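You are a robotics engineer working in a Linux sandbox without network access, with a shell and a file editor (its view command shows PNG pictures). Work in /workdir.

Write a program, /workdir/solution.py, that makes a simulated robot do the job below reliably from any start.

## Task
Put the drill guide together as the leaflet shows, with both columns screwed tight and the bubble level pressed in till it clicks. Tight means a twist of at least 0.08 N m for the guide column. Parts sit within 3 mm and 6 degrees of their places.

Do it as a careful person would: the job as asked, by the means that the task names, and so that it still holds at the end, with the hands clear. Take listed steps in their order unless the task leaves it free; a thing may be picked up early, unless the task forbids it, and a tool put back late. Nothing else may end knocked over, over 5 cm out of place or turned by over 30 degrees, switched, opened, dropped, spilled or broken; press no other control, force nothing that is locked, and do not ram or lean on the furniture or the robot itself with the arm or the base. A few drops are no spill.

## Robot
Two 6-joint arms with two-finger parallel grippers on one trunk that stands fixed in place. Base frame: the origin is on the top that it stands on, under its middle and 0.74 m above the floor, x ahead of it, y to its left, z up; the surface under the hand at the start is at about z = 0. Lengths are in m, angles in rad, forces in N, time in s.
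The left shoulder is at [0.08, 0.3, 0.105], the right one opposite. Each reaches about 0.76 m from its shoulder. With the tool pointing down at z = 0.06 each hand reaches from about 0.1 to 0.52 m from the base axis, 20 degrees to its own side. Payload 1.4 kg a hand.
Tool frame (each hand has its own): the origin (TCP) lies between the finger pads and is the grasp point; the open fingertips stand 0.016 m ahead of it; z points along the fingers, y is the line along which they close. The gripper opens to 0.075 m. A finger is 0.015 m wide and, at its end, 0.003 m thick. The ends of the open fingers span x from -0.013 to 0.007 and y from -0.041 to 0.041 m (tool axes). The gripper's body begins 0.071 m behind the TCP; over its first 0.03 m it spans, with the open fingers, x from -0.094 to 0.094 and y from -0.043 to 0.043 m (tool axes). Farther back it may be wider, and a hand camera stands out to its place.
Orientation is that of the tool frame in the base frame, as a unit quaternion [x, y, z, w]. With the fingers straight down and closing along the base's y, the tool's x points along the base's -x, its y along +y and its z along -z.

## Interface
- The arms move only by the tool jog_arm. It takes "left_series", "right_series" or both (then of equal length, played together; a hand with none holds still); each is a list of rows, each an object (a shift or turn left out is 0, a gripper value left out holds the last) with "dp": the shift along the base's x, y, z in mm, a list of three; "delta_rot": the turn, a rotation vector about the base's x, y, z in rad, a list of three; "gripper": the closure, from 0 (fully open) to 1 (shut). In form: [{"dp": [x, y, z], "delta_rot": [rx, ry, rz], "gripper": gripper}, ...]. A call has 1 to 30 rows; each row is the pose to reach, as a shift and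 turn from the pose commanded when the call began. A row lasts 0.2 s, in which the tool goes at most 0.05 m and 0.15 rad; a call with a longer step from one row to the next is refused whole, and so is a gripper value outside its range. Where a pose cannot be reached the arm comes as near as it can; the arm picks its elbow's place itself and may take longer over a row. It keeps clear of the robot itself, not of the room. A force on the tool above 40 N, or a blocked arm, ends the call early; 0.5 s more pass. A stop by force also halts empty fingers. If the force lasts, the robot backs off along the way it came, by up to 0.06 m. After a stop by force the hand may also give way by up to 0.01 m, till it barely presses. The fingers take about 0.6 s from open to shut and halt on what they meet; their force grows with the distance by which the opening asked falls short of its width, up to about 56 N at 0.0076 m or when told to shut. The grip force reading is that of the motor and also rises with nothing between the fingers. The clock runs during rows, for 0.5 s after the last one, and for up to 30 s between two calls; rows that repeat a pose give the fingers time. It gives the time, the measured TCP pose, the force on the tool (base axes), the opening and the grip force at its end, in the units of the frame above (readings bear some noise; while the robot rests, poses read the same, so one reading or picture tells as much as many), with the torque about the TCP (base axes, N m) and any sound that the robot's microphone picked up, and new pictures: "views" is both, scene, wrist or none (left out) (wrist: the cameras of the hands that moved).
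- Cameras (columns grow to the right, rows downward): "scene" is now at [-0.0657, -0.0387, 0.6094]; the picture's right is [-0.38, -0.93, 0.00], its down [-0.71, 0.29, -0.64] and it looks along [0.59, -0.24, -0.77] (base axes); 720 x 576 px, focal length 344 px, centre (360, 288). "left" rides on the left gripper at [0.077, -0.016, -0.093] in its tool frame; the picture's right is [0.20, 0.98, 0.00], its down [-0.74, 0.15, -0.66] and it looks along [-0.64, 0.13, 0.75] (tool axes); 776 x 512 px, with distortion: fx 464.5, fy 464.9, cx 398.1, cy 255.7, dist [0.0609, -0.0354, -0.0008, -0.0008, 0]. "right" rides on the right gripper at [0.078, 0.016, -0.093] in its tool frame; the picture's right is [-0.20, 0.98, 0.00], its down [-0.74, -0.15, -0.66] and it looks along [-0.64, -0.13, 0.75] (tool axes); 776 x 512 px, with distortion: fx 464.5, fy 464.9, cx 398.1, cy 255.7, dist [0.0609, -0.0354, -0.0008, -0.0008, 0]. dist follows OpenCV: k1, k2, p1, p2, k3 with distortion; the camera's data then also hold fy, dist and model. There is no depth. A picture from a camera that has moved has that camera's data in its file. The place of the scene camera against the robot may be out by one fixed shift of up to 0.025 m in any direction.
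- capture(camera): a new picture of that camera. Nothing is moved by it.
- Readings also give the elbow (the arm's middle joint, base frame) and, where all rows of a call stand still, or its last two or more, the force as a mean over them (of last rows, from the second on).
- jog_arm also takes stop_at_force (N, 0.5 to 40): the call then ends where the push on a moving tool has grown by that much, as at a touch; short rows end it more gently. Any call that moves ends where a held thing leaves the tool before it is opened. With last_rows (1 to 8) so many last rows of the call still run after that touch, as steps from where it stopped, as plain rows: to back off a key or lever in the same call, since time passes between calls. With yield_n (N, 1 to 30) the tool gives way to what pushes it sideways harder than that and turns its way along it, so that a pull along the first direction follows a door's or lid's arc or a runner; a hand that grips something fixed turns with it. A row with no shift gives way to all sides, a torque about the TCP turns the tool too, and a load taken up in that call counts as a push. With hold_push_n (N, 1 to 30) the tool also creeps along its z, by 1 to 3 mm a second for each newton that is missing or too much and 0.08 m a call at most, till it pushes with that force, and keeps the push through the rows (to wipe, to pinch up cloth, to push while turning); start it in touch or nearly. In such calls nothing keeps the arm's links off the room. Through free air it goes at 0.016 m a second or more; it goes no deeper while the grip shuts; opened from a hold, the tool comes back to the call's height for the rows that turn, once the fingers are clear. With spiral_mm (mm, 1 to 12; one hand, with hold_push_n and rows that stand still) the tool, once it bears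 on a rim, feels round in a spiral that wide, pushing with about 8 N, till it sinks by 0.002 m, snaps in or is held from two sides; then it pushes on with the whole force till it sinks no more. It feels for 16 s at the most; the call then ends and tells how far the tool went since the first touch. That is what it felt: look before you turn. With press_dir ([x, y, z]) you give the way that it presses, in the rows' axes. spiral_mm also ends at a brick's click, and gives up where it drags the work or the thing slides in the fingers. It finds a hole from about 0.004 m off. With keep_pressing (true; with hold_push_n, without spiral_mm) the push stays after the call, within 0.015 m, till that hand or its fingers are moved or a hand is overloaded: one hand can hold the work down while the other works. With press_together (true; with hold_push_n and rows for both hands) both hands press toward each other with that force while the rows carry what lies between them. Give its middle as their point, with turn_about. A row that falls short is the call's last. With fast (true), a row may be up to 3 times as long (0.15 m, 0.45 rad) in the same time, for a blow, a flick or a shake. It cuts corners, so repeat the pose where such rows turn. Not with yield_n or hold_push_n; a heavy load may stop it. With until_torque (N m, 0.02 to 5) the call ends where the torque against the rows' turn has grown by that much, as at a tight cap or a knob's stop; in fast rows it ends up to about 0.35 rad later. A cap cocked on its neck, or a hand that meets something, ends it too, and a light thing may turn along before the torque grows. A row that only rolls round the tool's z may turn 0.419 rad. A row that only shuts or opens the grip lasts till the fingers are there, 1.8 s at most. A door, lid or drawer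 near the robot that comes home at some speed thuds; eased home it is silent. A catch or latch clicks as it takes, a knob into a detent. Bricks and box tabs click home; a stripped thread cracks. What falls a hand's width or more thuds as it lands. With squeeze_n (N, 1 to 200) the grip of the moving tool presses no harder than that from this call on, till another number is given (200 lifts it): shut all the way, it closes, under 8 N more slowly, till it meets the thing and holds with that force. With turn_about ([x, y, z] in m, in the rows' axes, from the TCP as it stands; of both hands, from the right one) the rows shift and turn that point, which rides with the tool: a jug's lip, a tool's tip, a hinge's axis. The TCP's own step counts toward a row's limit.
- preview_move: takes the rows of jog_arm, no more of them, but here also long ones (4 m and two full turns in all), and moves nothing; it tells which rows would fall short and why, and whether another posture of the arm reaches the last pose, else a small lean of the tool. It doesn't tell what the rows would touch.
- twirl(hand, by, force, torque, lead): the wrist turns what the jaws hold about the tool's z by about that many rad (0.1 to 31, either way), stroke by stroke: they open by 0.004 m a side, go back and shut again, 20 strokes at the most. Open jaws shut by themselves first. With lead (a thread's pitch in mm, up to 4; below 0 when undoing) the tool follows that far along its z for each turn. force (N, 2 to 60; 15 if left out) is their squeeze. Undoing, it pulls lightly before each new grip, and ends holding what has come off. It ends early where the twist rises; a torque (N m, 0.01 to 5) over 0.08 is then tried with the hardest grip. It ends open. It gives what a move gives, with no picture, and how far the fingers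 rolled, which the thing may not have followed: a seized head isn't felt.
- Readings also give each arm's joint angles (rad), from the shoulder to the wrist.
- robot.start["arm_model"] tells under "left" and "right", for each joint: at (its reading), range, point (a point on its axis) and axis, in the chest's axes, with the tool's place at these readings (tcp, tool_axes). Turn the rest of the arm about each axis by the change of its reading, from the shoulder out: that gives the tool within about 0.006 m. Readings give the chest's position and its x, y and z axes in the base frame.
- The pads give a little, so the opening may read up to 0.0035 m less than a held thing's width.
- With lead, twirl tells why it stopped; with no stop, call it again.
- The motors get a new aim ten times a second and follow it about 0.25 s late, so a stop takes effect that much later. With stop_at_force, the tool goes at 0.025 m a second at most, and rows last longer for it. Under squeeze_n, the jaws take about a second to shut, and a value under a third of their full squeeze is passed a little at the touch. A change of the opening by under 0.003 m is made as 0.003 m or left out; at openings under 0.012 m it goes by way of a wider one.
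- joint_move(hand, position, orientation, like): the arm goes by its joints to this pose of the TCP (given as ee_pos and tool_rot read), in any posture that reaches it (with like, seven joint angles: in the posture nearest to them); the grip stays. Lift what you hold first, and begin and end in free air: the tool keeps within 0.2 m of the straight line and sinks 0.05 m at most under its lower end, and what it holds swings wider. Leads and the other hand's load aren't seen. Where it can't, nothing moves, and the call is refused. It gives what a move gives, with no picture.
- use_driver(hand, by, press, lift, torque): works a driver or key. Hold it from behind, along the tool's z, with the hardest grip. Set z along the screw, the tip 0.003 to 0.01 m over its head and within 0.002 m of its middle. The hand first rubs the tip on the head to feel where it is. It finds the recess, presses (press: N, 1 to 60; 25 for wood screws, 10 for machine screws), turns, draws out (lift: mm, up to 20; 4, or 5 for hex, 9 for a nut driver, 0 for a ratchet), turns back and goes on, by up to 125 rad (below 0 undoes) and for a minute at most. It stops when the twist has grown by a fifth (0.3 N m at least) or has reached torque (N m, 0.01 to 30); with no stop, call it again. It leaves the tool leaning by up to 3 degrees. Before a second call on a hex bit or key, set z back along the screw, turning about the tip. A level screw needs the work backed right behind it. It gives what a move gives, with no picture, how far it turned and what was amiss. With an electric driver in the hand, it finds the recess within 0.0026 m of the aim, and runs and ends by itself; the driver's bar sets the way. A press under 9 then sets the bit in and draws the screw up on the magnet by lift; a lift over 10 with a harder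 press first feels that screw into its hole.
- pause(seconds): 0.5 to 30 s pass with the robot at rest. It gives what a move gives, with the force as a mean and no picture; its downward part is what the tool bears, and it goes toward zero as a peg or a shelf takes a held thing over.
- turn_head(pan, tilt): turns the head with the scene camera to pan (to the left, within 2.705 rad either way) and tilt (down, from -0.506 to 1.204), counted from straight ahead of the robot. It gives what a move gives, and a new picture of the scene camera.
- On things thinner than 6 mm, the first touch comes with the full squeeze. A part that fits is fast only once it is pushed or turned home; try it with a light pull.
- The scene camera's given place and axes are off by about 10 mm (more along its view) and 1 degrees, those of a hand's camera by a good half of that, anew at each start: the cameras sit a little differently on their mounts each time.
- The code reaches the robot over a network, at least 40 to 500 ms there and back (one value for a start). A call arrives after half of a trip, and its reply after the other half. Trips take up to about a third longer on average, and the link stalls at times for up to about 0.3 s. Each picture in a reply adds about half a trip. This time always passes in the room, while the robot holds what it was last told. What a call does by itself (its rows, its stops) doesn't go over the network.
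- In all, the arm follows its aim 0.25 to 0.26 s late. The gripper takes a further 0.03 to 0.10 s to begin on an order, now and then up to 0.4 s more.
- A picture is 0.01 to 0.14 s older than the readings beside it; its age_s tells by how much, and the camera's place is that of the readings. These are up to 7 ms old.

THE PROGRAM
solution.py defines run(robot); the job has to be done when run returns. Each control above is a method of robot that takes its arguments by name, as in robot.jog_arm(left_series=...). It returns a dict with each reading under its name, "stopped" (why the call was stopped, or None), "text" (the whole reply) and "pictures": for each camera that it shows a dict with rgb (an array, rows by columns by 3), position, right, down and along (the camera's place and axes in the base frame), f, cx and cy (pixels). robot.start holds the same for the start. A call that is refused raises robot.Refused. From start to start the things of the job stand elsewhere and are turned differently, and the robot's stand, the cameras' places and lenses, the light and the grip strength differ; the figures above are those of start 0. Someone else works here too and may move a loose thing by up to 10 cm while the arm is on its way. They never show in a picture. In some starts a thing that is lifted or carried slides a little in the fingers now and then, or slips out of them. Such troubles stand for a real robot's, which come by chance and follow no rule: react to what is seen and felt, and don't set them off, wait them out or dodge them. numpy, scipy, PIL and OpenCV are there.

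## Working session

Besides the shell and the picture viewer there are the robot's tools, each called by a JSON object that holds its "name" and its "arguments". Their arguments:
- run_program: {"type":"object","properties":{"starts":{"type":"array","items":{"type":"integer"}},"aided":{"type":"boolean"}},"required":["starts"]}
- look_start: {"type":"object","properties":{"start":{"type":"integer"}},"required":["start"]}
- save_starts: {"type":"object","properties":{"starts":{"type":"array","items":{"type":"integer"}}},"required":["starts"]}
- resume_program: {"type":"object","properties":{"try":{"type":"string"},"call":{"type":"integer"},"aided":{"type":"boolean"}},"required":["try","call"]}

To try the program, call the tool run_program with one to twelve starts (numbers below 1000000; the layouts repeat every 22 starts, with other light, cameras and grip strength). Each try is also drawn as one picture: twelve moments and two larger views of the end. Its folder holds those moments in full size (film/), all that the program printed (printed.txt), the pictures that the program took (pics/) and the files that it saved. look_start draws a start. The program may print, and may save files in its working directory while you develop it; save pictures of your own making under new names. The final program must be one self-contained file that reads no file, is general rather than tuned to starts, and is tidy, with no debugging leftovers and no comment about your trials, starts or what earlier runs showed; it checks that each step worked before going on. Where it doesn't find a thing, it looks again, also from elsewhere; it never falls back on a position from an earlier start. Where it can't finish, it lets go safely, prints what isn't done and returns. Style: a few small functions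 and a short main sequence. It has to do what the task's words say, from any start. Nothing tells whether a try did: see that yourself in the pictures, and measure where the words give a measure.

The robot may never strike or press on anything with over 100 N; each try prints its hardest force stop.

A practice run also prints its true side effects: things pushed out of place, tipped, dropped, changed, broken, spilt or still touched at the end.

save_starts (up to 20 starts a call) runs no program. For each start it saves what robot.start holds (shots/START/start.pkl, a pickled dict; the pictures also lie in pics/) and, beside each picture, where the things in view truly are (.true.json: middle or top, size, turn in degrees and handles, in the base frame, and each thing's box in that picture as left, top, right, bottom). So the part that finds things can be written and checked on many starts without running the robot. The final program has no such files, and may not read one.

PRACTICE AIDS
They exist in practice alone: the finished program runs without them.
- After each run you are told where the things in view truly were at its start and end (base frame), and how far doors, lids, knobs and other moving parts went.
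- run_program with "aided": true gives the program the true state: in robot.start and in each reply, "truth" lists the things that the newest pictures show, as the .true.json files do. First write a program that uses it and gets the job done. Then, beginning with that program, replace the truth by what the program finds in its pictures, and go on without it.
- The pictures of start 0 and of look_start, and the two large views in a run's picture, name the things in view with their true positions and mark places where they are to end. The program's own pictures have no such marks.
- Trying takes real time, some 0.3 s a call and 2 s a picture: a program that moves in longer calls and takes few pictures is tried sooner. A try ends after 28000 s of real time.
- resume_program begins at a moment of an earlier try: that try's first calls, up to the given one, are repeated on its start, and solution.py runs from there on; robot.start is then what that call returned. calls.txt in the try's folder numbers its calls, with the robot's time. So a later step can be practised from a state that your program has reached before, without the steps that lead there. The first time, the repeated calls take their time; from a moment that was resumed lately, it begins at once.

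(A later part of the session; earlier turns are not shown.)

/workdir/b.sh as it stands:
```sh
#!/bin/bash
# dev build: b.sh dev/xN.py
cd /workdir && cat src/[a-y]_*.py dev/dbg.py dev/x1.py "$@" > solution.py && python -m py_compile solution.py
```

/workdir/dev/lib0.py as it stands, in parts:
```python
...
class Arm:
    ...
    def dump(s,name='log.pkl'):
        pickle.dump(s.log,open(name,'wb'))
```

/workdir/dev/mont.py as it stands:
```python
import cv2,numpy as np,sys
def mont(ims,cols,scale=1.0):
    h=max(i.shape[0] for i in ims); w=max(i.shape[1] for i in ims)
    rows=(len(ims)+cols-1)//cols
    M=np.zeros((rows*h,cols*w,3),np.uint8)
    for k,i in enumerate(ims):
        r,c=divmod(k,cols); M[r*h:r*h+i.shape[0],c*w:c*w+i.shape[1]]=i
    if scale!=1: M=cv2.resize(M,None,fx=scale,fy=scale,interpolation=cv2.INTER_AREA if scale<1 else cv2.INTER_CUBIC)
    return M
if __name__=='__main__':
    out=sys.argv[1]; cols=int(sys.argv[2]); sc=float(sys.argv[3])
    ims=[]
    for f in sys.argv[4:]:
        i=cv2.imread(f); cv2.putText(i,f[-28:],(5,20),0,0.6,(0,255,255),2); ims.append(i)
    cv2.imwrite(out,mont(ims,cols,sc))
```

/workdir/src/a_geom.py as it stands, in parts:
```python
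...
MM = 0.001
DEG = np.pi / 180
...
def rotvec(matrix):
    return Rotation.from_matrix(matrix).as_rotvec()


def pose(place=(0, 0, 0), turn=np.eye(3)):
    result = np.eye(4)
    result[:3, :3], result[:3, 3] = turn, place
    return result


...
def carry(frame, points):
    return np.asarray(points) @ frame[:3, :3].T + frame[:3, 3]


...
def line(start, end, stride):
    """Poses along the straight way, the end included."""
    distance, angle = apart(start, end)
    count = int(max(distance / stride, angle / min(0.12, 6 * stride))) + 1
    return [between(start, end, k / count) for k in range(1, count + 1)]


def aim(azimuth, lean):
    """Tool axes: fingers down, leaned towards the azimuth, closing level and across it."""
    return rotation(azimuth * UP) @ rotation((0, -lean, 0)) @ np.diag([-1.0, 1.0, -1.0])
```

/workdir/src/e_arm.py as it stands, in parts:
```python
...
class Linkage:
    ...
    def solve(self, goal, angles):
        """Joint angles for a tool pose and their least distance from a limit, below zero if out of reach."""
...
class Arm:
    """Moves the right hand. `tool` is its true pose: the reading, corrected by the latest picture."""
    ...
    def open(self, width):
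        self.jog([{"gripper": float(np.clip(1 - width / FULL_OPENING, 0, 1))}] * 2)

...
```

```bash
cd /workdir && cat src/f_cell.py src/g_steps.py dev/dbg.py dev/x1.py dev/x2.py
```

```text
# ---------------------------------------------------------------- hand and eye together

SURVEY = (((0.41, -0.13, 0.12), 80, 10), ((0.35, -0.16, 0.12), 85, 5), ((0.26, -0.18, 0.12), 85, 5))
BERTH = 16 * MM


class Cell:
    """The arm and the kit, and what is known of them."""

    def __init__(self, robot):
        self.arm, self.kit = Arm(robot), Kit()
        self.held, self.grasp = None, None
        self.dice = np.random.default_rng(0)

    def survey(self):
        arm, kit = self.arm, self.kit
        arm.move(pose((0.40, -0.22, 0.13), aim(60 * DEG, 10 * DEG)))
        seen, read = [], []
        for place, azimuth, lean in SURVEY:
            arm.move(pose(place, aim(azimuth * DEG, lean * DEG)))
            if not seen:
                arm.picture().fit([arm.fingers], {arm.camera: doubt(0.5, 0.5, 4, 8)}, (40, 30, 20, 12, 6, 4, 3, 2), [])
                view = arm.picture()
                kit.board.local = upright(0.405, -0.135, 0)
                _, found = view.scan(kit.base, [], 0.12, np.arange(-12, 13, 4) * DEG, 5 * MM)
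                kit.board.local = found @ inverse(kit.base.local)
                view.fit([kit.base], {arm.tool: doubt(4, 4, 4, 4), kit.board: doubt(0, 3, 10, 0)}, (25, 20, 12, 8, 5, 3, 2))
                arm.learn()
            self.look(wide=True)
            seen.append(arm.tool.world[:3, 3])
            read.append(arm.read[:3, 3])
            self.align(np.array(seen), np.array(read))

    def align(self, seen, read):
        """Turns and shifts the map so that the seen places of the tool agree with the read ones."""
        a, b = ((p - p.mean(0)) @ (1, 1j, 0) for p in (seen, read))
        turn = upright(0, 0, 0, np.angle(np.vdot(a, b) + 1e-9))
        change = pose((read.mean(0) - carry(turn, seen.mean(0))) * (1, 1, 0)) @ turn
        for body in (self.kit.board, self.arm.tool):
            body.local = change @ body.local
        self.arm.learn()

    def look(self, wide=False, doubts=None):
        arm, kit = self.arm, self.kit
        view = arm.picture()
        loose = {b: doubt(0, 0.5, 0.7, 0) for b in kit.bodies if b.parent is kit.board}
        loose[arm.tool] = doubt(1, 1, 6, 4) if wide else doubt(0.6, 0.6, 2, 2)
        if self.held:
            self.held.local = self.grasp
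            loose[self.held] = doubt(2, 0.5, 0.5, 0.5)
        loose.update(doubts or {})
        if wide:
            view.fit(kit.bodies, {arm.tool: loose[arm.tool]}, (30, 22, 16, 10))
        view.fit(kit.bodies, loose, (10, 7, 4, 3, 2))
        arm.learn()
        return view

    def spheres(self):
        """Spheres that cover the hand and what it holds."""
        spheres = hand_spheres(self.arm.fingers.width)
        if self.held:
            return np.r_[spheres, np.pad(carry(self.held.local, self.held.skin()), ((0, 0), (0, 1)))]
        return spheres

    def waypoints(self, start, goal):
        """Random poses round the straight way, mostly higher and nearer to the arm."""
        for share in self.dice.choice([0, 0, 0.3, 0.5, 0.7, 1, 1], 300):
            middle = between(start, goal, share)
            shift = self.dice.normal((-0.3, -0.5, 0.6), 1.0) * self.dice.choice([0.02, 0.05])
            lean = 0 if self.held else self.dice.uniform(-0.1, 0.4)
            turn = rotation(self.dice.normal(0, 0.25) * UP) @ middle[:3, :3] @ rotation((0, -lean, 0))
            yield pose(middle[:3, 3] + shift, turn)

    def route(self, goal):
        """The shortest way found to the goal that is in reach and gives everything a berth."""
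        spheres, ends = self.spheres(), np.array([self.arm.tool.world, goal])
        gaps = self.kit.clearance(ends, spheres, [self.held])

        def free(poses):
            away = np.linalg.norm(np.array(poses)[:, None, :3, 3] - ends[:, :3, 3], axis=2)
            need = np.minimum(BERTH, (gaps - MM + 0.15 * away).min(1))
            return (self.kit.clearance(poses, spheres, [self.held]) >= need).all() and self.arm.leeway(poses[::2]) > 0.02

        if free(line(*ends, 0.008)):
            return [goal]
        nodes = list(ends) + [p for p in self.waypoints(*ends) if free([p])]
        costs = np.array([[np.dot(apart(a, b), (1, 0.1)) + 0.03 for b in nodes] for a in nodes])
        proven = set()
        for _ in range(400):
            after, way = dijkstra(costs, indices=1, return_predecessors=True)[1], [0]
            while way[-1] > 1 or len(way) == 1:
                way.append(after[way[-1]])
            if way[-1] < 0:
                break
            for a, b in set(zip(way, way[1:])) - proven:
                if not free(line(nodes[a], nodes[b], 0.008)):
                    costs[a, b] = costs[b, a] = 0
                    break
                proven.add((a, b))
            else:
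                return [nodes[k] for k in way[1:]]
        raise Trouble("no clear way was found")

    def travel(self, goal):
        for waypoint in self.route(goal):
            if not self.arm.move(waypoint):
                raise Trouble("the arm was stopped on its way")
        return self.look(wide=True)

    def ease(self, tools, opening, ignore):
        """How well tool poses suit, from 1 at best to below 0: by reach and by the room round the hand."""
        reach = self.arm.leeway(tools) / 0.25
        if reach < 0:
            return -9
        spheres = hand_spheres(opening)
        spheres[spheres[:, 2] > -15 * MM, 3] -= 10 * MM
        return min(1, reach, self.kit.clearance(tools, spheres, ignore).min() / (12 * MM))


# ---------------------------------------------------------------- taking and fitting parts

# In mm, degrees and N: the point gripped on the part, its place ahead of the tool's origin, the leans of the tool that
# suit, the part's width, the squeeze, and the lift that frees it from its packing.
Grip = namedtuple("Grip", "point depth leans width force lift")
GRIPS = {"bushing": Grip((0, 0, 23.5), 9, (5, 12, 20), 25, 30, 25),
         "pin": Grip((0, 0, 33), 6, (15, 20, 25), 12, 30, 30),
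         "level": Grip((0, 0, 13), 10, (20, 25), 18, 30, 20),
         "column": Grip((0, 0, 71), 8, (26, 30), 16, 35, 25),
         "spring": Grip((0, 0, 46), 6, (45, 50), 23, 20, 25),
         "carriage": Grip((-36, 0, 17), 6, (32, 36), 38, 55, 20),
         "spindle": Grip((0, 0, 110), 7, (55, 58, 62), 16, 40, 64)}

# A place on the base in mm: where, the height of the part's foot as it enters, and as the hand lets go.
Seat = namedtuple("Seat", "at mouth rest")
AZIMUTHS = np.arange(-30, 101, 10)
BACK = np.array([0.65, 0.0, -0.76])


def hold(part, azimuth, lean):
    """The tool's pose in the frame of the part that it grips."""
    grip = GRIPS[part.name]
    return pose(np.array(grip.point) * MM, aim(azimuth * DEG, lean * DEG)) @ pose((MM, 0, -grip.depth * MM))


def backed(tool, distance):
    """The tool's pose drawn back along its camera's line of sight."""
    return tool @ pose(BACK * distance * MM)


def opening(part):
    return (GRIPS[part.name].width + 18) * MM


def seated(cell, seat, height, yaw=0.0):
    return cell.kit.base.world @ upright(*np.array([*seat.at, height]) * MM, yaw)


def best_yaw(cell, part, grasp, seat):
    """The part's turn at which the hand has most room at the seat, and how well that suits."""
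    options = []
    for azimuth in [0] if part.name == "carriage" else AZIMUTHS:
        yaw = 0 if part.name == "carriage" else azimuth * DEG - np.arctan2(grasp[1, 2], grasp[0, 2])
        above, down = (seated(cell, seat, height, yaw) @ grasp for height in (seat.mouth + 18, seat.rest))
        around = [b for b in cell.kit.bodies if b is part or b.name == "column" and b.distance(seated(cell, seat, 100)[None, :3, 3]) < 0 ]
        ease = cell.ease([above, down, backed(down, 25), backed(down, 50)], opening(part), around)
        options.append((ease - 0.002 * abs(azimuth - 75), yaw))
    return max(options)


def best_grasp(cell, part, seat):
    """The hold on the part that suits best, both where it is and at its seat."""
    grip, options = GRIPS[part.name], []
    for rank, lean in enumerate(grip.leans):
        there = best_yaw(cell, part, hold(part, 0, lean), seat)[0]
        for azimuth in [0] if part.name == "carriage" else AZIMUTHS - heading(part.world) / DEG:
            tool = part.world @ hold(part, azimuth, lean)
            here = cell.ease([backed(tool, 50), backed(tool, 25), tool, pose(grip.lift * MM * UP) @ tool], opening(part), [part])
            here -= 0.002 * abs(azimuth - 75)
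            options.append((min(here, there) + 0.2 * here - 0.1 * rank, azimuth, lean))
    ease, azimuth, lean = max(options)
    if ease < -0.3:
        raise Trouble(f"the hand has no room at the {part.name}")
    return hold(part, azimuth, lean)


def pick(cell, part, seat):
    arm, grip = cell.arm, GRIPS[part.name]
    grasp = best_grasp(cell, part, seat)
    arm.open(opening(part))
    cell.travel(backed(part.world @ grasp, 50))
    for distance in (22, 0):
        arm.move(backed(part.world @ grasp, distance), stride=0.012)
        cell.look()
    arm.grip(grip.force)
    cell.look(doubts={part: doubt(2, 1, 1, 0.5)})
    part.attach(arm.tool)
    cell.held, cell.grasp = part, part.local
    arm.shift(grip.lift * MM * UP, stride=0.01)
    cell.look()


def insert(cell, part, seat):
    arm = cell.arm
    yaw = best_yaw(cell, part, inverse(part.local), seat)[1]

    def goal(height):
        return seated(cell, seat, height, yaw) @ inverse(part.local)

    def place():
        return carry(inverse(seated(cell, seat, 0)), part.world[:3, 3]) / MM

    cell.travel(goal(seat.mouth + 18))
    for share in (1, 0.6, 0.6, 0.6, 0.6):
        arm.move(between(arm.tool.world, goal(seat.mouth + 3), share), stride=0.008)
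        cell.look()
        if np.hypot(*place()[:2]) < 0.6:
            break
    for _ in range(14):
        height = place()[2]
        if height < seat.rest + 1:
            return
        step = 8 if height > seat.mouth - 3 else 20
        arm.move(goal(max(height - step, seat.rest - 1.5)), stride=0.004, stop_at_force=15)
        cell.look()
        if place()[2] > height - 0.7:
            return


def release(cell, part, parent):
    arm = cell.arm
    arm.open(opening(part))
    part.attach(parent)
    cell.held = None
    for distance in (25, 25):
        arm.move(backed(arm.tool.world, distance), stride=0.012)
        cell.look(doubts={part: doubt(2, 1, 1, 3)})


def fit_part(cell, part, seat):
    pick(cell, part, seat)
    insert(cell, part, seat)
    release(cell, part, cell.kit.base)


def press_level(cell, level):
    arm = cell.arm
    arm.open(0.003)
    turn = aim(75 * DEG, 0)

    def above(height):
        return pose(carry(level.world, (0, 0, (15 + height) * MM)), turn) @ pose((0, 0, -15.5 * MM))

    cell.travel(above(15))
    arm.move(above(4), stride=0.008)
    cell.look()
    arm.move(above(1), stride=0.008)
    for _ in range(10):
        arm.jog([{"dp": [0, 0, -3]}] * 2)
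        if "snap" in arm.reply["text"]:
            break
    arm.shift(0.03 * UP)
    arm.open(0.05)
    cell.look(doubts={level: doubt(2, 0, 1, 3)})


def screw(cell, column):
    arm = cell.arm

    def around(azimuths):
        foot = pose(column.world[:3, 3] + 4 * MM * UP)
        return [foot @ hold(column, azimuth, 28) for azimuth in azimuths]

    stroke = np.linspace(80, -10, 14)
    arm.move(*around(stroke[:1]), stride=0.01)
    for count in range(19):
        cell.look(doubts={column: doubt(0, 0, 0, 1)})
        arm.move(*around(stroke[:1]), stride=0.008)
        arm.grip(18 if count < 17 else 32)
        arm.move(*around(stroke[1:]))
        cell.look(doubts={column: doubt(0, 0, 0, 1)})
        arm.open(0.03)
        arm.move(*around(stroke[::-1]))
    arm.move(backed(arm.tool.world, 50))


def fit_column(cell, column, at):
    seat = Seat(at, STUD_TOP, 36)
    pick(cell, column, seat)
    insert(cell, column, seat)
    cell.arm.open(0.03)
    column.attach(cell.kit.base, seated(cell, seat, 36))
    cell.held = None
    screw(cell, column)


def assemble(cell):
    parts = cell.kit.parts
    carriage, level = parts["carriage"][0], parts["level"][0]
    cell.survey()
    fit_part(cell, parts["bushing"][0], Seat((0, 0), PLATE_TOP, 15))
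    for pin, at in zip(parts["pin"], PIN_HOLES):
        fit_part(cell, pin, Seat(at, PLATE_TOP, 16))
    fit_part(cell, level, Seat(RECESS, PLATE_TOP, 28))
    press_level(cell, level)
    aside = Seat((85, -105), 0, 0)
    pick(cell, carriage, aside)
    insert(cell, carriage, aside)
    release(cell, carriage, cell.kit.board)
    for column, at in zip(parts["column"], STUDS):
        fit_column(cell, column, at)
    for spring, at in zip(parts["spring"], STUDS):
        fit_part(cell, spring, Seat(at, 180, 37))
    fit_part(cell, carriage, Seat((0, 0), 180, 100))
    fit_part(cell, parts["spindle"][0], Seat((0, 0), 124, 33))



# ======================= dev harness =======================
import pickle, os, time, sys
np.set_printoptions(linewidth=220,suppress=True,precision=2)
LOG=[]; NPIC=[0]; OUT=[]
def say(*a):
    OUT.append(' '.join(str(x) for x in a))
def overlay(view,bodies,others=None,z=1):
    im=(255*(view.rgb[:,:,::-1].clip(0,255)/255.)**0.7).astype(np.uint8)
    if z!=1: im=cv2.resize(im,None,fx=z,fy=z,interpolation=cv2.INTER_CUBIC)
    for b in bodies:
        rows=view.outline(b,[o for o in (others or bodies) if o.blocks])
        if not len(rows): continue
        px,n,_=view.pixels(b,rows); f,_,w=view.match(b,rows,2); e=np.abs(((f-px)*n).sum(1))
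        for u,ok in zip(px,(e<1.2)&(w>.1)): cv2.circle(im,tuple(np.int32(np.round(((u+.5)*z-.5)*16))),14,(0,255,0) if ok else (0,0,255),-1,cv2.LINE_AA,4)
    return im[::-1,::-1].copy()
def fmt(T): return f"{np.round(T[:3,3]*1000,1)} r{np.round(rotvec(T[:3,:3])/DEG,1)}"
class Spy:
    def __init__(s,robot): s._r=robot; s.start=robot.start; s.Refused=robot.Refused; s.n=0
    def __getattr__(s,name):
        f=getattr(s._r,name)
        def call(**kw):
            r=f(**kw); s.n+=1
            if name=='capture': NPIC[0]+=1; s.truth=r.get('truth'); return r
            if 'right_ee_pos' not in r: say(f'  [{s.n}] {name}',r['text']); return r
            extra=[l for l in r['text'].split('\n') if not l.startswith(('left_','right_','chest','head','time_s','right joints','stops so'))]
            rows=kw.get('right_series'); d=''
            if rows: d=f"n{len(rows)} dp{np.round(rows[-1].get('dp',[0,0,0]),1)} dr{np.round(np.array(rows[-1].get('delta_rot',[0,0,0]))/DEG,1)}"+(f" g{rows[-1]['gripper']:.2f}" if 'gripper' in rows[-1] else '')
            o={k:(np.round(v,3) if not isinstance(v,str) else v) for k,v in kw.items() if k!='right_series'}
            say(f"  [{s.n}] t{r['time_s']:.0f} {name if name!='jog_arm' else ''}{d} {' '.join(f'{k}={v}' for k,v in o.items())} -> {np.round(np.array(r['right_ee_pos'])*1000,1)} F{np.array(r['right_wrist_force'])} M{np.array(r['right_moment'])} w{r['right_width']*1000:.1f} gf{r['right_finger_force']}",*(['>>']+extra if extra else []))
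            return r
        return call
def record(view,arm,kit,tag,before=None):
    bodies=kit.bodies
    im=overlay(view,bodies+[arm.fingers]); cv2.putText(im,f'{NPIC[0]} {tag}',(5,25),0,0.7,(0,255,255),2)
    cv2.imwrite(f'v{NPIC[0]:03d}.jpg',im,[cv2.IMWRITE_JPEG_QUALITY,85])
    LOG.append(dict(n=NPIC[0],tag=tag,before=before,after=state(arm,kit),read=arm.read,q=arm.angles,w=arm.fingers.width,truth=getattr(arm.robot,'truth',None)))
    say(f"  pic{NPIC[0]} {tag} tcp{np.round(arm.tool.world[:3,3]*1000,1)} off{np.round(arm.offset*1000,1)} sk{np.round(rotvec(arm.skew)/DEG,1)} "+' '.join(f"{b.name[:4]}{c}/{h:.2f}" for b,(c,h) in view.support.items() if c>=10))
def state(arm,kit):
    al=kit.bodies+[arm.tool,arm.camera]
    return [(b.name,al.index(b.parent) if b.parent else None,b.local.copy()) for b in al]
def finish():
    open('trace.txt','w').write('\n'.join(OUT)+'\n'); pickle.dump(LOG,open('log.pkl','wb'))
TAG=['']
_look=Cell.look
def look(s,*a,tag='',**k):
    b=state(s.arm,s.kit); t=time.process_time(); v=_look(s,*a,**k); record(v,s.arm,s.kit,tag or TAG[0],b)
    if s.held: say('     held',fmt(inverse(s.kit.base.world)@s.held.world),'d',fmt(inverse(s.grasp)@s.held.local),tr(s.arm.robot,s.held.name))
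    for p in (k.get('doubts') or {}):
        if p is not s.held: say('     ',p.name,fmt(inverse(s.kit.base.world)@p.world),tr(s.arm.robot,p.name))
    return v
Cell.look=look
def tr(robot,*names):
    t=getattr(robot,'truth',None) or []
    if isinstance(t,dict): t=t.get('things',[])
    return ' | '.join(f"{x['name'][-8:]} {np.round(np.array(x['centre'])*1000,1)} y{x['yaw']} t{x.get('tilt')}" for x in t if any(n in x['name'] for n in names))
def restore(robot,no,run,pic):
    now=robot.start; st=pickle.load(open(f'/workdir/shots/{no}/start.pkl','rb')); robot.start=st
    c=Cell(robot); e=[e for e in pickle.load(open(f'/workdir/runs/{run}/log.pkl','rb')) if e['n']<=pic][-1]
    al=c.kit.bodies+[c.arm.tool,c.arm.camera]
    for b,(n,par,loc) in zip(al,e['after']):
        b.parent=al[par] if par is not None else None; b.local=loc
        if b.parent is c.arm.tool and b is not c.arm.camera: c.held=b; c.grasp=loc.copy()
    c.arm.read=e['read']; c.arm.learn(); c.arm.take(now); NPIC[0]=pic
    return c
def _wrap(name):
    f=globals()[name]
    def g(*a,**k):
        t=time.process_time(); 
        if not name.startswith('best'): say('==',name,*[x.name if isinstance(x,Body) else x for x in a[1:] if isinstance(x,(Body,tuple))]); TAG[0]=name
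        r=f(*a,**k)
        if name=='best_grasp': T=a[1].world@r; say('   grasp az',round(np.arctan2(T[1,2],T[0,2])/DEG),'lean',round(np.arccos(-T[2,2])/DEG),'cpu',round(time.process_time()-t,1))
        if name=='best_yaw': say('      yaw',np.round(r[0],2),np.round(r[1]/DEG))
        return r
    globals()[name]=g
for _n in ('pick','insert','release','press_level','screw','best_grasp','best_yaw'): _wrap(_n)
_route=Cell.route
def route(s,goal):
    t=time.process_time(); r=_route(s,goal); say('   route',[np.round(p[:3,3]*1000) for p in r],'cpu',round(time.process_time()-t,1)); return r
Cell.route=route
def run(robot):
    try: assemble(Cell(Spy(robot)))
    finally: finish()
```

```bash
cd /workdir && ls runs/ runs/013_start17 | head -60; ls runs/013_start17/film; cat dev/env.py; cat dev/r4.py; tail -30 runs/013_start17/trace.txt | cut -c1-260
```

```text
runs/:
003_start0
004_start17
005_start15
005_start2
005_start3
005_start39
005_start6
006_start17
007_start17
008_start17
009_start17
010_start17
011_start17
012_start17
013_start17

runs/013_start17:
calls.txt
film
film.png
log.pkl
pics
printed.txt
solution.py
trace.txt
v003.jpg
v004.jpg
v005.jpg
v006.jpg
v007.jpg
v008.jpg
v009.jpg
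v010.jpg
v011.jpg
v012.jpg
v013.jpg
v014.jpg
v015.jpg
v016.jpg
v017.jpg
v018.jpg
v019.jpg
v020.jpg
v021.jpg
v022.jpg
v023.jpg
v024.jpg
v025.jpg
v026.jpg
v027.jpg
v028.jpg
v029.jpg
v030.jpg
v031.jpg
v032.jpg
v033.jpg
v034.jpg
v035.jpg
v036.jpg
00_0s.png
01_36s.png
02_86s.png
03_127s.png
04_179s.png
05_262s.png
06_420s.png
07_582s.png
08_722s.png
09_854s.png
10_1057s.png
11_1180s.png
import glob,pickle,numpy as np,sys
exec(''.join(open(f).read() for f in sorted(glob.glob('/workdir/src/[a-z]_*.py')) if not f.endswith('z_main.py')))
np.set_printoptions(linewidth=220,suppress=True,precision=2)
def load_start(n): return pickle.load(open(f'/workdir/shots/{n}/start.pkl','rb'))
import json,os,copy
sys.path.insert(0,'/workdir/dev'); from mont import mont
exec(open('/workdir/dev/dbg.py').read())
def run_dir(r): return sorted(glob.glob(f'/workdir/runs/{r}*'))[0]
def pics_of(r): return [f for f in sorted(glob.glob(run_dir(r)+'/pics/*_right.json'))]
def load_pic(f):
    p=json.load(open(f)); p['rgb']=cv2.imread(f[:-5]+'.png')[:,:,::-1].copy(); return p
def replay(r,n,which='after',f=None):
    "kit, tool, view for logged picture n of run r"
    e=[e for e in pickle.load(open(run_dir(r)+'/log.pkl','rb')) if e['n']==n][-1]
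    kit=Kit(); tool=Body('tool'); cam=Body('camera',tool); fing=Fingers('fingers',tool); fing.width=e['w']
    al=kit.bodies+[tool,cam]
    for b,(nm,par,loc) in zip(al,e[which]): b.parent=al[par] if par is not None else None; b.local=loc
    fs=pics_of(r); first=min(x['n'] for x in pickle.load(open(run_dir(r)+'/log.pkl','rb')))
    return kit,tool,View(load_pic(fs[n if first<4 else n-first+(len(fs)>0 and fs[0].endswith('000_right.json'))]),cam,fing),e
def crop(view,bodies,others,P,size=140,z=4,plain=False):
    im=overlay(view,[] if plain else bodies,others,z); u=(view.project(carry(inverse(view.camera.world),P))+.5)*z
    u=np.array([im.shape[1],im.shape[0]])-u; h=size*z//2
    return cv2.getRectSubPix(im,(2*h,2*h),tuple(map(float,u)))
exec(open('/workdir/dev/env.py').read())
st=load_start(17); L=Linkage(st); q0=np.array(st['right_joint angles'])[JOINTS]
def tab(name,P,leans,azs=range(-15,121,15)):
    print(name,P,'az',list(azs))
    for lean in leans:
        row=[]
        for az in azs:
            q=q0
            for t in (.33,.66,1): q,m=L.solve(pose(np.array((.4,-.3,.13))*(1-t)+t*np.array(P),aim(az*DEG*t,lean*DEG*t)),q)
            row.append(m)
        print('  ',lean,' '.join(f'{m:5.2f}' if m>0 else '    .' for m in row))
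tab('spring far',(.463,-.09,.26),(35,40,45,50))
tab('spring pick',(.212,-.133,.06),(35,40,45,50))
tab('spring pick back',(.20,-.19,.065),(35,40,45,50))
tab('carriage',(.38,-.09,.235),(25,30,35),range(-15,16,15))
tab('spindle lift',(.617,-.075,.20),(45,50,55,60))
tab('spindle lift',(.60,-.045,.20),(45,50,55,60))
tab('spindle place',(.41,-.09,.27),(45,50,55,60))
tab('pin',(.44,-.055,.11),(5,10,15))
tab('level',(.555,-.21,.09),(15,20,25))
     held [  1.1   0.  177.3] r[ 0.  -0.4 -0.1] d [-0.2  0.  -0.2] r[-0.1  0.3  0. ] carriage [ 401. -104.  201.] y-1.0 t0
  [606] t1160 n3 dp[-1.  -0.  -7.7] dr[-0.   0.4  0.1] stop_at_force=15 -> [ 363.  -101.8  206.4] F[ 0.4 -0.6 -1.1] M[-0.02  0.09  0.06] w37.8 gf55.9
  pic222 insert tcp[ 361.8 -100.3  202.6] off[-1.2  1.5 -3.8] sk[ 0.5  1.4 -0.9] boar60/1.00 base34/0.41 colu36/1.00 spri29/0.93 carr134/0.96 stan81/1.00 spin48/0.79
     held [  0.6   0.3 169.3] r[-0.3 -0.4  0.3] d [-0.2  0.  -0.1] r[-0.1  0.2  0. ] carriage [ 401. -104.  193.] y-1.0 t0
  [608] t1163 n6 dp[ -0.4  -0.2 -19.7] dr[ 0.3  0.4 -0.3] stop_at_force=15 -> [ 362.8 -101.3  186.1] F[-1.3 -2.2 -5.2] M[0.   0.04 0.08] w37.8 gf56.1
  pic223 insert tcp[ 361.7 -100.   183.2] off[-1.1  1.3 -2.9] sk[ 0.6  1.6 -1. ] boar65/1.00 base48/0.27 pin38/0.87 leve14/0.07 colu27/0.30 colu35/0.83 spri18/0.83 spri24/0.25 carr110/0.93 stan69/1.00 spin16/0.94
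     held [ -0.2   0.6 149.6] r[-0.1  0.1  0.4] d [-0.4  0.1 -0.1] r[0.  0.4 0.1] carriage [ 401. -104.  173.] y-1.0 t0
  [610] t1166 n7 dp[  0.1  -0.3 -20.1] dr[ 0.1 -0.1 -0.4] stop_at_force=15 -> [ 362.9 -101.6  166.6] F[ 1.4  1.6 -0.1] M[-0.12  0.11  0.09] w37.8 gf55.9
  pic224 insert tcp[361.8 -99.9 163.1] off[-1.1  1.7 -3.5] sk[ 0.4  1.6 -1. ] boar74/1.00 base73/0.70 pin53/0.11 leve20/0.10 colu40/0.90 colu38/0.92 spri37/0.51 carr66/0.80 stan60/1.00
     held [ -0.3  -0.3 129.6] r[-0.1  0.2 -0.7] d [-0.4 -0.  -0. ] r[0.  0.3 0. ] carriage [ 401. -104.  153.] y-1.0 t0
  [612] t1168 n7 dp[  0.2  -0.3 -20.1] dr[ 0.1 -0.2  0.7] stop_at_force=15 -> [ 363.1 -101.1  146.7] F[ 2.2  1.  -0.2] M[-0.1   0.13  0.12] w37.8 gf56.2
  pic225 insert tcp[ 362.1 -100.2  142.1] off[-1.   0.9 -4.6] sk[ 0.3  1.3 -0.9] boar80/1.00 base77/0.94 bush14/0.29 pin53/0.13 pin26/0.15 leve21/0.10 colu34/0.91 colu58/0.98 spri36/0.36 carr64/0.81 stan39/1.00
     held [  0.5  -0.2 108.9] r[ 0.5 -0.2 -0.7] d [-0.4  0.1 -0. ] r[ 0.3  0.3 -0.2] carriage [ 401. -104.  133.] y-1.0 t1
  [614] t1171 n4 dp[ -0.4  -0.1 -10.2] dr[-0.5  0.2  0.7] stop_at_force=15 -> [ 362.3 -101.   137.5] F[2.5 1.4 2.6] M[-0.11  0.26  0.01] w37.8 gf55.9
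  pic226 insert tcp[ 361.8 -100.5  133.4] off[-0.5  0.5 -4.1] sk[ 0.4  1.3 -1.1] boar83/1.00 base75/0.91 bush12/0.17 pin53/0.13 pin39/0.13 leve22/0.14 colu34/1.00 colu49/1.00 spri36/0.36 carr65/0.82 stan33/1.00
     held [  0.1  -0.1 100.1] r[ 1.  -0.2 -0.3] d [-0.4  0.3 -0. ] r[ 0.7  0.3 -0. ] carriage [ 401. -105.  124.] y-1.0 t1
== release carriage base
  [616] t1174 n2 dp[0 0 0] dr[0. 0. 0.] g0.25  -> [ 361.9 -100.5  137.4] F[ 0.  -0.1 -0.5] M[-0.03  0.04 -0.01] w56.0 gf0.1
  [617] t1175 n4 dp[-23.8   0.4   7.5] dr[0. 0. 0.]  -> [342.1 -99.8 145.6] F[1.7 1.3 0.5] M[0.01 0.01 0.06] w56.0 gf0.0
  pic227 release tcp[ 342.2 -100.2  140.9] off[ 0.1 -0.4 -4.7] sk[ 0.2  1.1 -1.1] boar79/1.00 base95/0.92 bush12/0.25 pin53/0.11 pin51/0.08 leve24/0.08 colu33/0.97 colu67/0.97 spri48/0.29 carr162/0.91 stan31/1.00 spin75/0.97
      carriage [-0.4  0.1 99.8] r[-0.   0.  -0.2] carriage [ 401. -104.  124.] y-1.0 t0
  [619] t1177 n4 dp[-23.9   0.3   7.3] dr[0. 0. 0.]  -> [318.2 -99.7 153.2] F[1.  1.2 0. ] M[0.02 0.02 0.06] w56.0 gf0.1
  pic228 release tcp[ 317.9 -100.   148.6] off[-0.3 -0.3 -4.6] sk[ 0.2  1.1 -1.2] boar89/1.00 base118/0.97 bush10/0.20 pin51/0.12 pin52/0.10 leve33/0.09 colu33/1.00 colu81/0.90 spri61/0.28 carr170/0.92 stan22/1.00 spin77/0.91
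      carriage [-0.4  0.1 99.8] r[ 0.  -0.1 -0.1] carriage [ 401. -104.  124.] y-1.0 t0
== pick spindle Seat(at=(0, 0), mouth=124, rest=33)
      yaw 0.79 80.0
      yaw 0.83 80.0
      yaw 0.9 80.0
   grasp az 60 lean 55 cpu 0.9
  [621] t1180 n2 dp[0 0 0] dr[0. 0. 0.] g0.55  -> [ 317.6 -100.1  152.9] F[-1.4 -1.2 -1.1] M[-0.03 -0.05 -0.02] w33.8 gf0.1
```

View /workdir/start0/pics/000_scene.png

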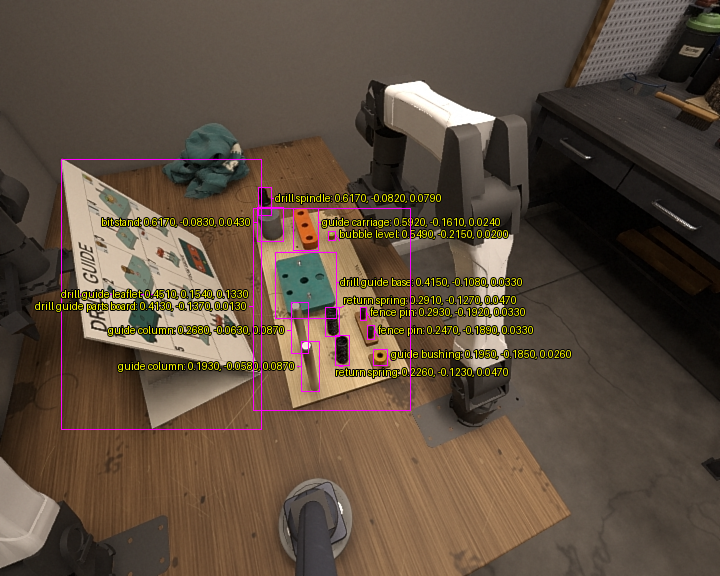

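View /workdir/runs/013_start17/film.png

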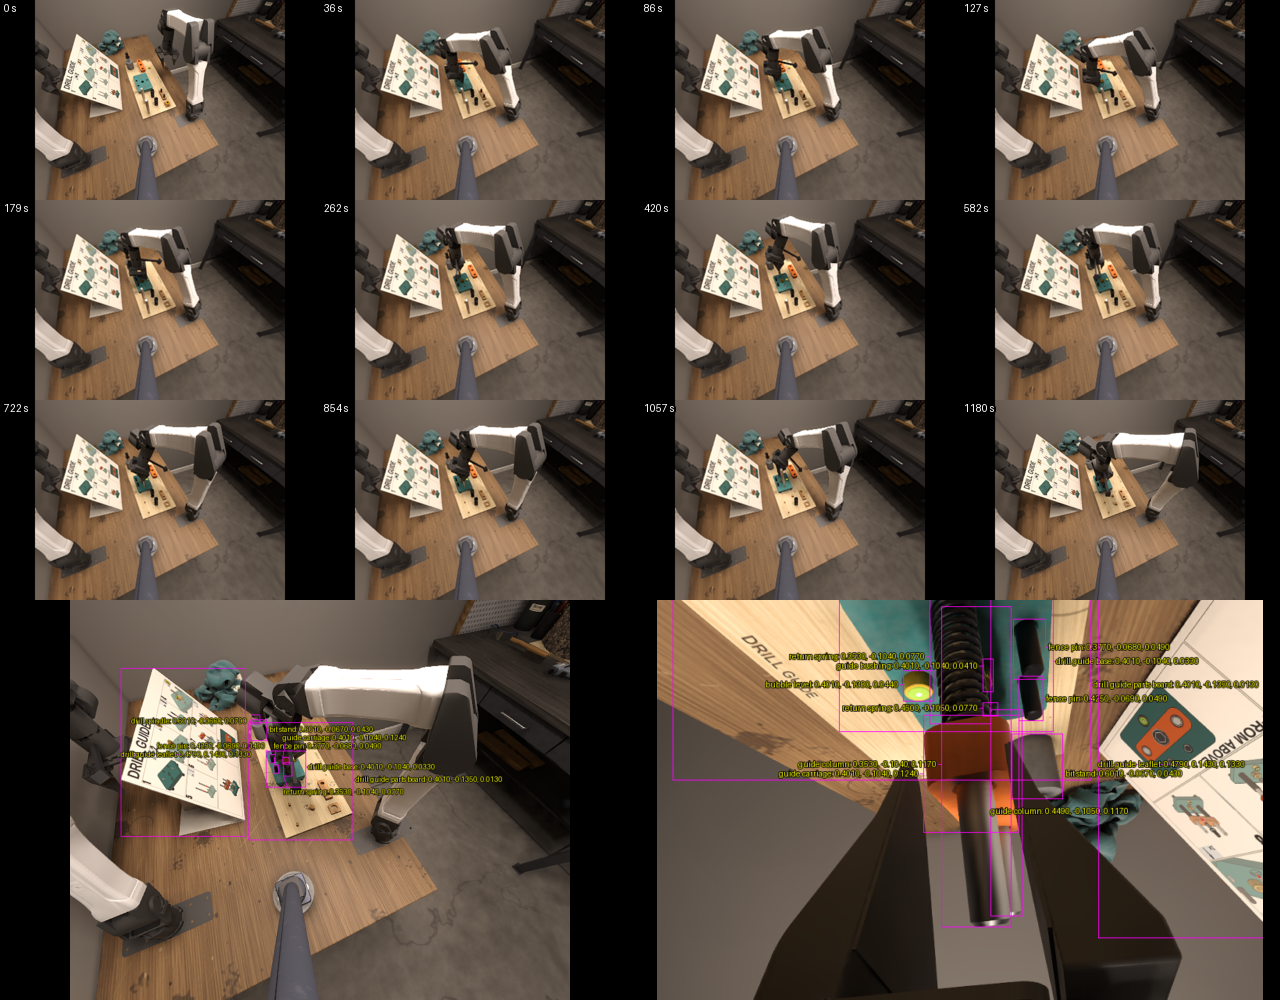

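```bash
cd /workdir && python dev/mont.py dev/m1.png 3 0.8 runs/013_start17/v0{55,57,59}.jpg runs/013_start17/v{188,190,192,210,226,228}.jpg; cat shots/0/pics/*right.true.json | head -c 3000
```

```text
{"time_s": 0.0, "things": [{"name": "drill guide base", "centre": [0.415, -0.108, 0.033], "size": [0.15, 0.1, 0.042], "yaw": -4.0, "tilt": 0, "foot_top_z": [0.012, 0.054], "box": [714, -8, 796, 206]}, {"name": "guide bushing", "centre": [0.195, -0.185, 0.026], "size": [0.025, 0.025, 0.027], "yaw": -4.0, "tilt": 0, "foot_top_z": [0.012, 0.039]}, {"name": "fence pin", "centre": [0.247, -0.189, 0.033], "size": [0.012, 0.012, 0.042], "yaw": -4.0, "tilt": 0, "foot_top_z": [0.012, 0.054]}, {"name": "fence pin", "centre": [0.293, -0.192, 0.033], "size": [0.012, 0.012, 0.042], "yaw": -4.0, "tilt": 0, "foot_top_z": [0.012, 0.054]}, {"name": "return spring", "centre": [0.226, -0.123, 0.047], "size": [0.023, 0.023, 0.07], "yaw": -4.0, "tilt": 0, "foot_top_z": [0.012, 0.082]}, {"name": "return spring", "centre": [0.291, -0.127, 0.047], "size": [0.023, 0.023, 0.07], "yaw": -4.0, "tilt": 0, "foot_top_z": [0.012, 0.082]}, {"name": "guide carriage", "centre": [0.592, -0.161, 0.024], "size": [0.132, 0.038, 0.024], "yaw": -4.0, "tilt": 0, "foot_top_z": [0.012, 0.036], "box": [669, 232, 750, 286]}, {"name": "drill spindle", "centre": [0.617, -0.082, 0.079], "size": [0.028, 0.028, 0.126], "yaw": -4.0, "tilt": 1, "foot_top_z": [0.016, 0.142]}, {"name": "bubble level", "centre": [0.549, -0.215, 0.02], "size": [0.018, 0.018, 0.015], "yaw": -4.0, "tilt": 0, "foot_top_z": [0.012, 0.027]}, {"name": "guide column", "centre": [0.193, -0.058, 0.087], "size": [0.016, 0.016, 0.15], "yaw": -4.0, "tilt": 0, "foot_top_z": [0.012, 0.162]}, {"name": "guide column", "centre": [0.268, -0.063, 0.087], "size":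 [0.016, 0.016, 0.15], "yaw": -4.0, "tilt": 0, "foot_top_z": [0.012, 0.162]}, {"name": "drill guide leaflet", "centre": [0.451, 0.154, 0.133], "size": [0.42, 0.193, 0.265], "yaw": 9.0, "tilt": 0, "foot_top_z": [0.0, 0.265]}, {"name": "drill guide parts board", "centre": [0.413, -0.137, 0.013], "size": [0.5, 0.22, 0.026], "yaw": -4.0, "tilt": 0, "foot_top_z": [0.0, 0.026], "box": [511, -8, 796, 390]}, {"name": "bit stand", "centre": [0.617, -0.083, 0.043], "size": [0.052, 0.052, 0.062], "yaw": -4.0, "tilt": 0, "foot_top_z": [0.012, 0.074], "box": [772, 296, 796, 320]}]}
```

View /workdir/dev/m1.png

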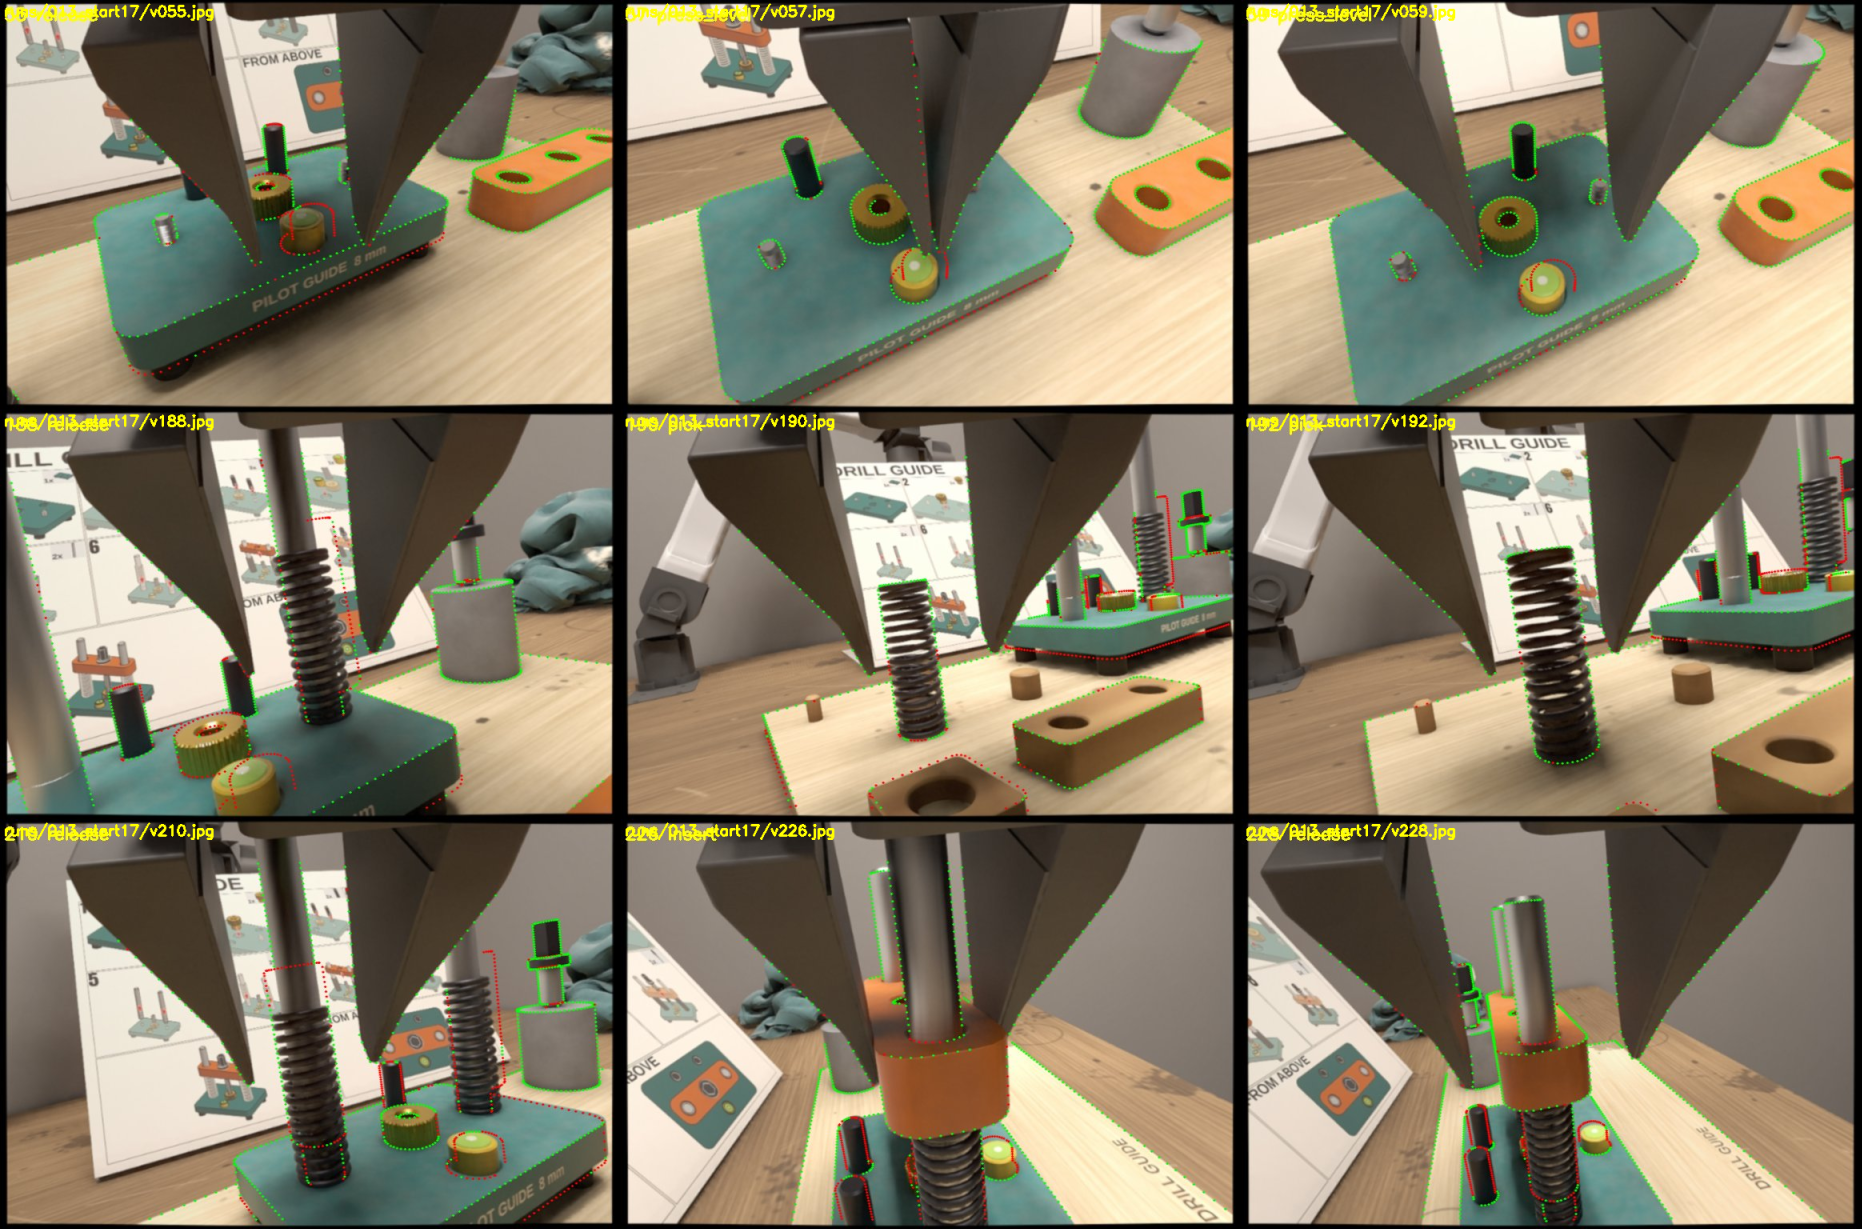

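```bash
cd /workdir && grep -n "body" runs/013_start17/trace.txt | cut -c1-420; cat > dev/x3.py <<'EOF'
def run(robot):
    arm=Arm(robot); rng=np.random.default_rng(1); res=[]
    q0=arm.angles
    while len(res)<260:
        P=np.array([rng.uniform(.13,.32),rng.uniform(-.3,-.05),rng.uniform(.03,.2)]); az=rng.uniform(0,140)*DEG; lean=rng.uniform(-10,60)*DEG
        G=pose(P,aim(az,lean)); q=q0
        for p in line(arm.read,G,0.05): q,m=arm.linkage.solve(p,q)
        w=carry(G,np.array([-.044,0,-.2]))
        if m<0.02 or np.hypot(w[0]-.06,w[1]+.3)>.2: continue
        r=robot.preview_move(right_series=[{"dp":list((P-arm.read[:3,3])/MM),"delta_rot":list(rotvec(G[:3,:3]@arm.read[:3,:3].T))}])
        res.append((G,q,r['text']))
    pickle.dump(res,open('prev.pkl','wb'))
EOF
./b.sh dev/x3.py
```

```text
775:  [537] t1070 n10 dp[-217.6   -6.2  -34.8] dr[-4.3  0.4  5.1]  -> [ 199.5 -179.6   69.8] F[ 1.8 -1.3  2.3] M[0.03 0.05 0.06] w40.8 gf0.1 >> right hand out of reach, approached as far as the arm can: row 9 (row 9: the arm would meet the robot's body; short by 0.003 m and 0.0 rad)
777:  [539] t1072 n4 dp[ 5.9 24.3 -3.4] dr[-0.2  0.8 -0. ]  -> [ 199.3 -179.5   69.6] F[-0.7 -1.   1.5] M[ 0.02 -0.01  0.02] w40.8 gf0.1 >> right hand out of reach, approached as far as the arm can: row 1 (row 1: the arm would meet the robot's body; short by 0.008 m and 0.0 rad)
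```

{"name": "run_program", "arguments": {"starts": [17]}}

```text
start 17: the program ran to its end; ended at 64 s after 260 calls; force stops 0; side effects: none; picture: runs/014_start17/film.png
truly, at the start (base frame, m): drill guide base middle [0.4, -0.105, 0.033], turned 0.0 degrees; guide bushing middle [0.185, -0.197, 0.026], turned 0.0 degrees; fence pin middle [0.237, -0.197, 0.033], turned 0.0 degrees; fence pin middle [0.283, -0.197, 0.033], turned 0.0 degrees; return spring middle [0.212, -0.133, 0.047], turned 0.0 degrees; return spring middle [0.277, -0.133, 0.047], turned 0.0 degrees; guide carriage middle [0.58, -0.147, 0.024], turned 0.0 degrees; drill spindle middle [0.6, -0.066, 0.079], turned 0.0 degrees; bubble level middle [0.54, -0.203, 0.02], turned 0.0 degrees; guide column middle [0.175, -0.07, 0.087], turned 0.0 degrees; guide column middle [0.25, -0.07, 0.087], turned 0.0 degrees; drill guide leaflet middle [0.479, 0.143, 0.133], turned -7.0 degrees; drill guide parts board middle [0.4, -0.135, 0.013], turned 0.0 degrees; bit stand middle [0.6, -0.067, 0.043], turned 0.0 degrees
truly, at the end (base frame, m): drill guide base middle [0.4, -0.105, 0.033], turned 0.0 degrees; guide bushing middle [0.185, -0.197, 0.026], turned 0.0 degrees; fence pin middle [0.237, -0.197, 0.033], turned 0.0 degrees; fence pin middle [0.283, -0.197, 0.033], turned 0.0 degrees; return spring middle [0.212, -0.133, 0.047], turned 0.0 degrees; return spring middle [0.277, -0.133, 0.047], turned 0.0 degrees; guide carriage middle [0.58, -0.147, 0.024], turned 0.0 degrees; drill spindle middle [0.6, -0.066, 0.079], turned 0.0 degrees; bubble level middle [0.54, -0.203, 0.02], turned 0.0 degrees; guide column middle [0.175, -0.07, 0.087], turned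 0.0 degrees; guide column middle [0.25, -0.07, 0.087], turned 0.0 degrees; drill guide leaflet middle [0.479, 0.143, 0.133], turned -7.0 degrees; drill guide parts board middle [0.4, -0.135, 0.013], turned 0.0 degrees; bit stand middle [0.6, -0.067, 0.043], turned 0.0 degrees
```

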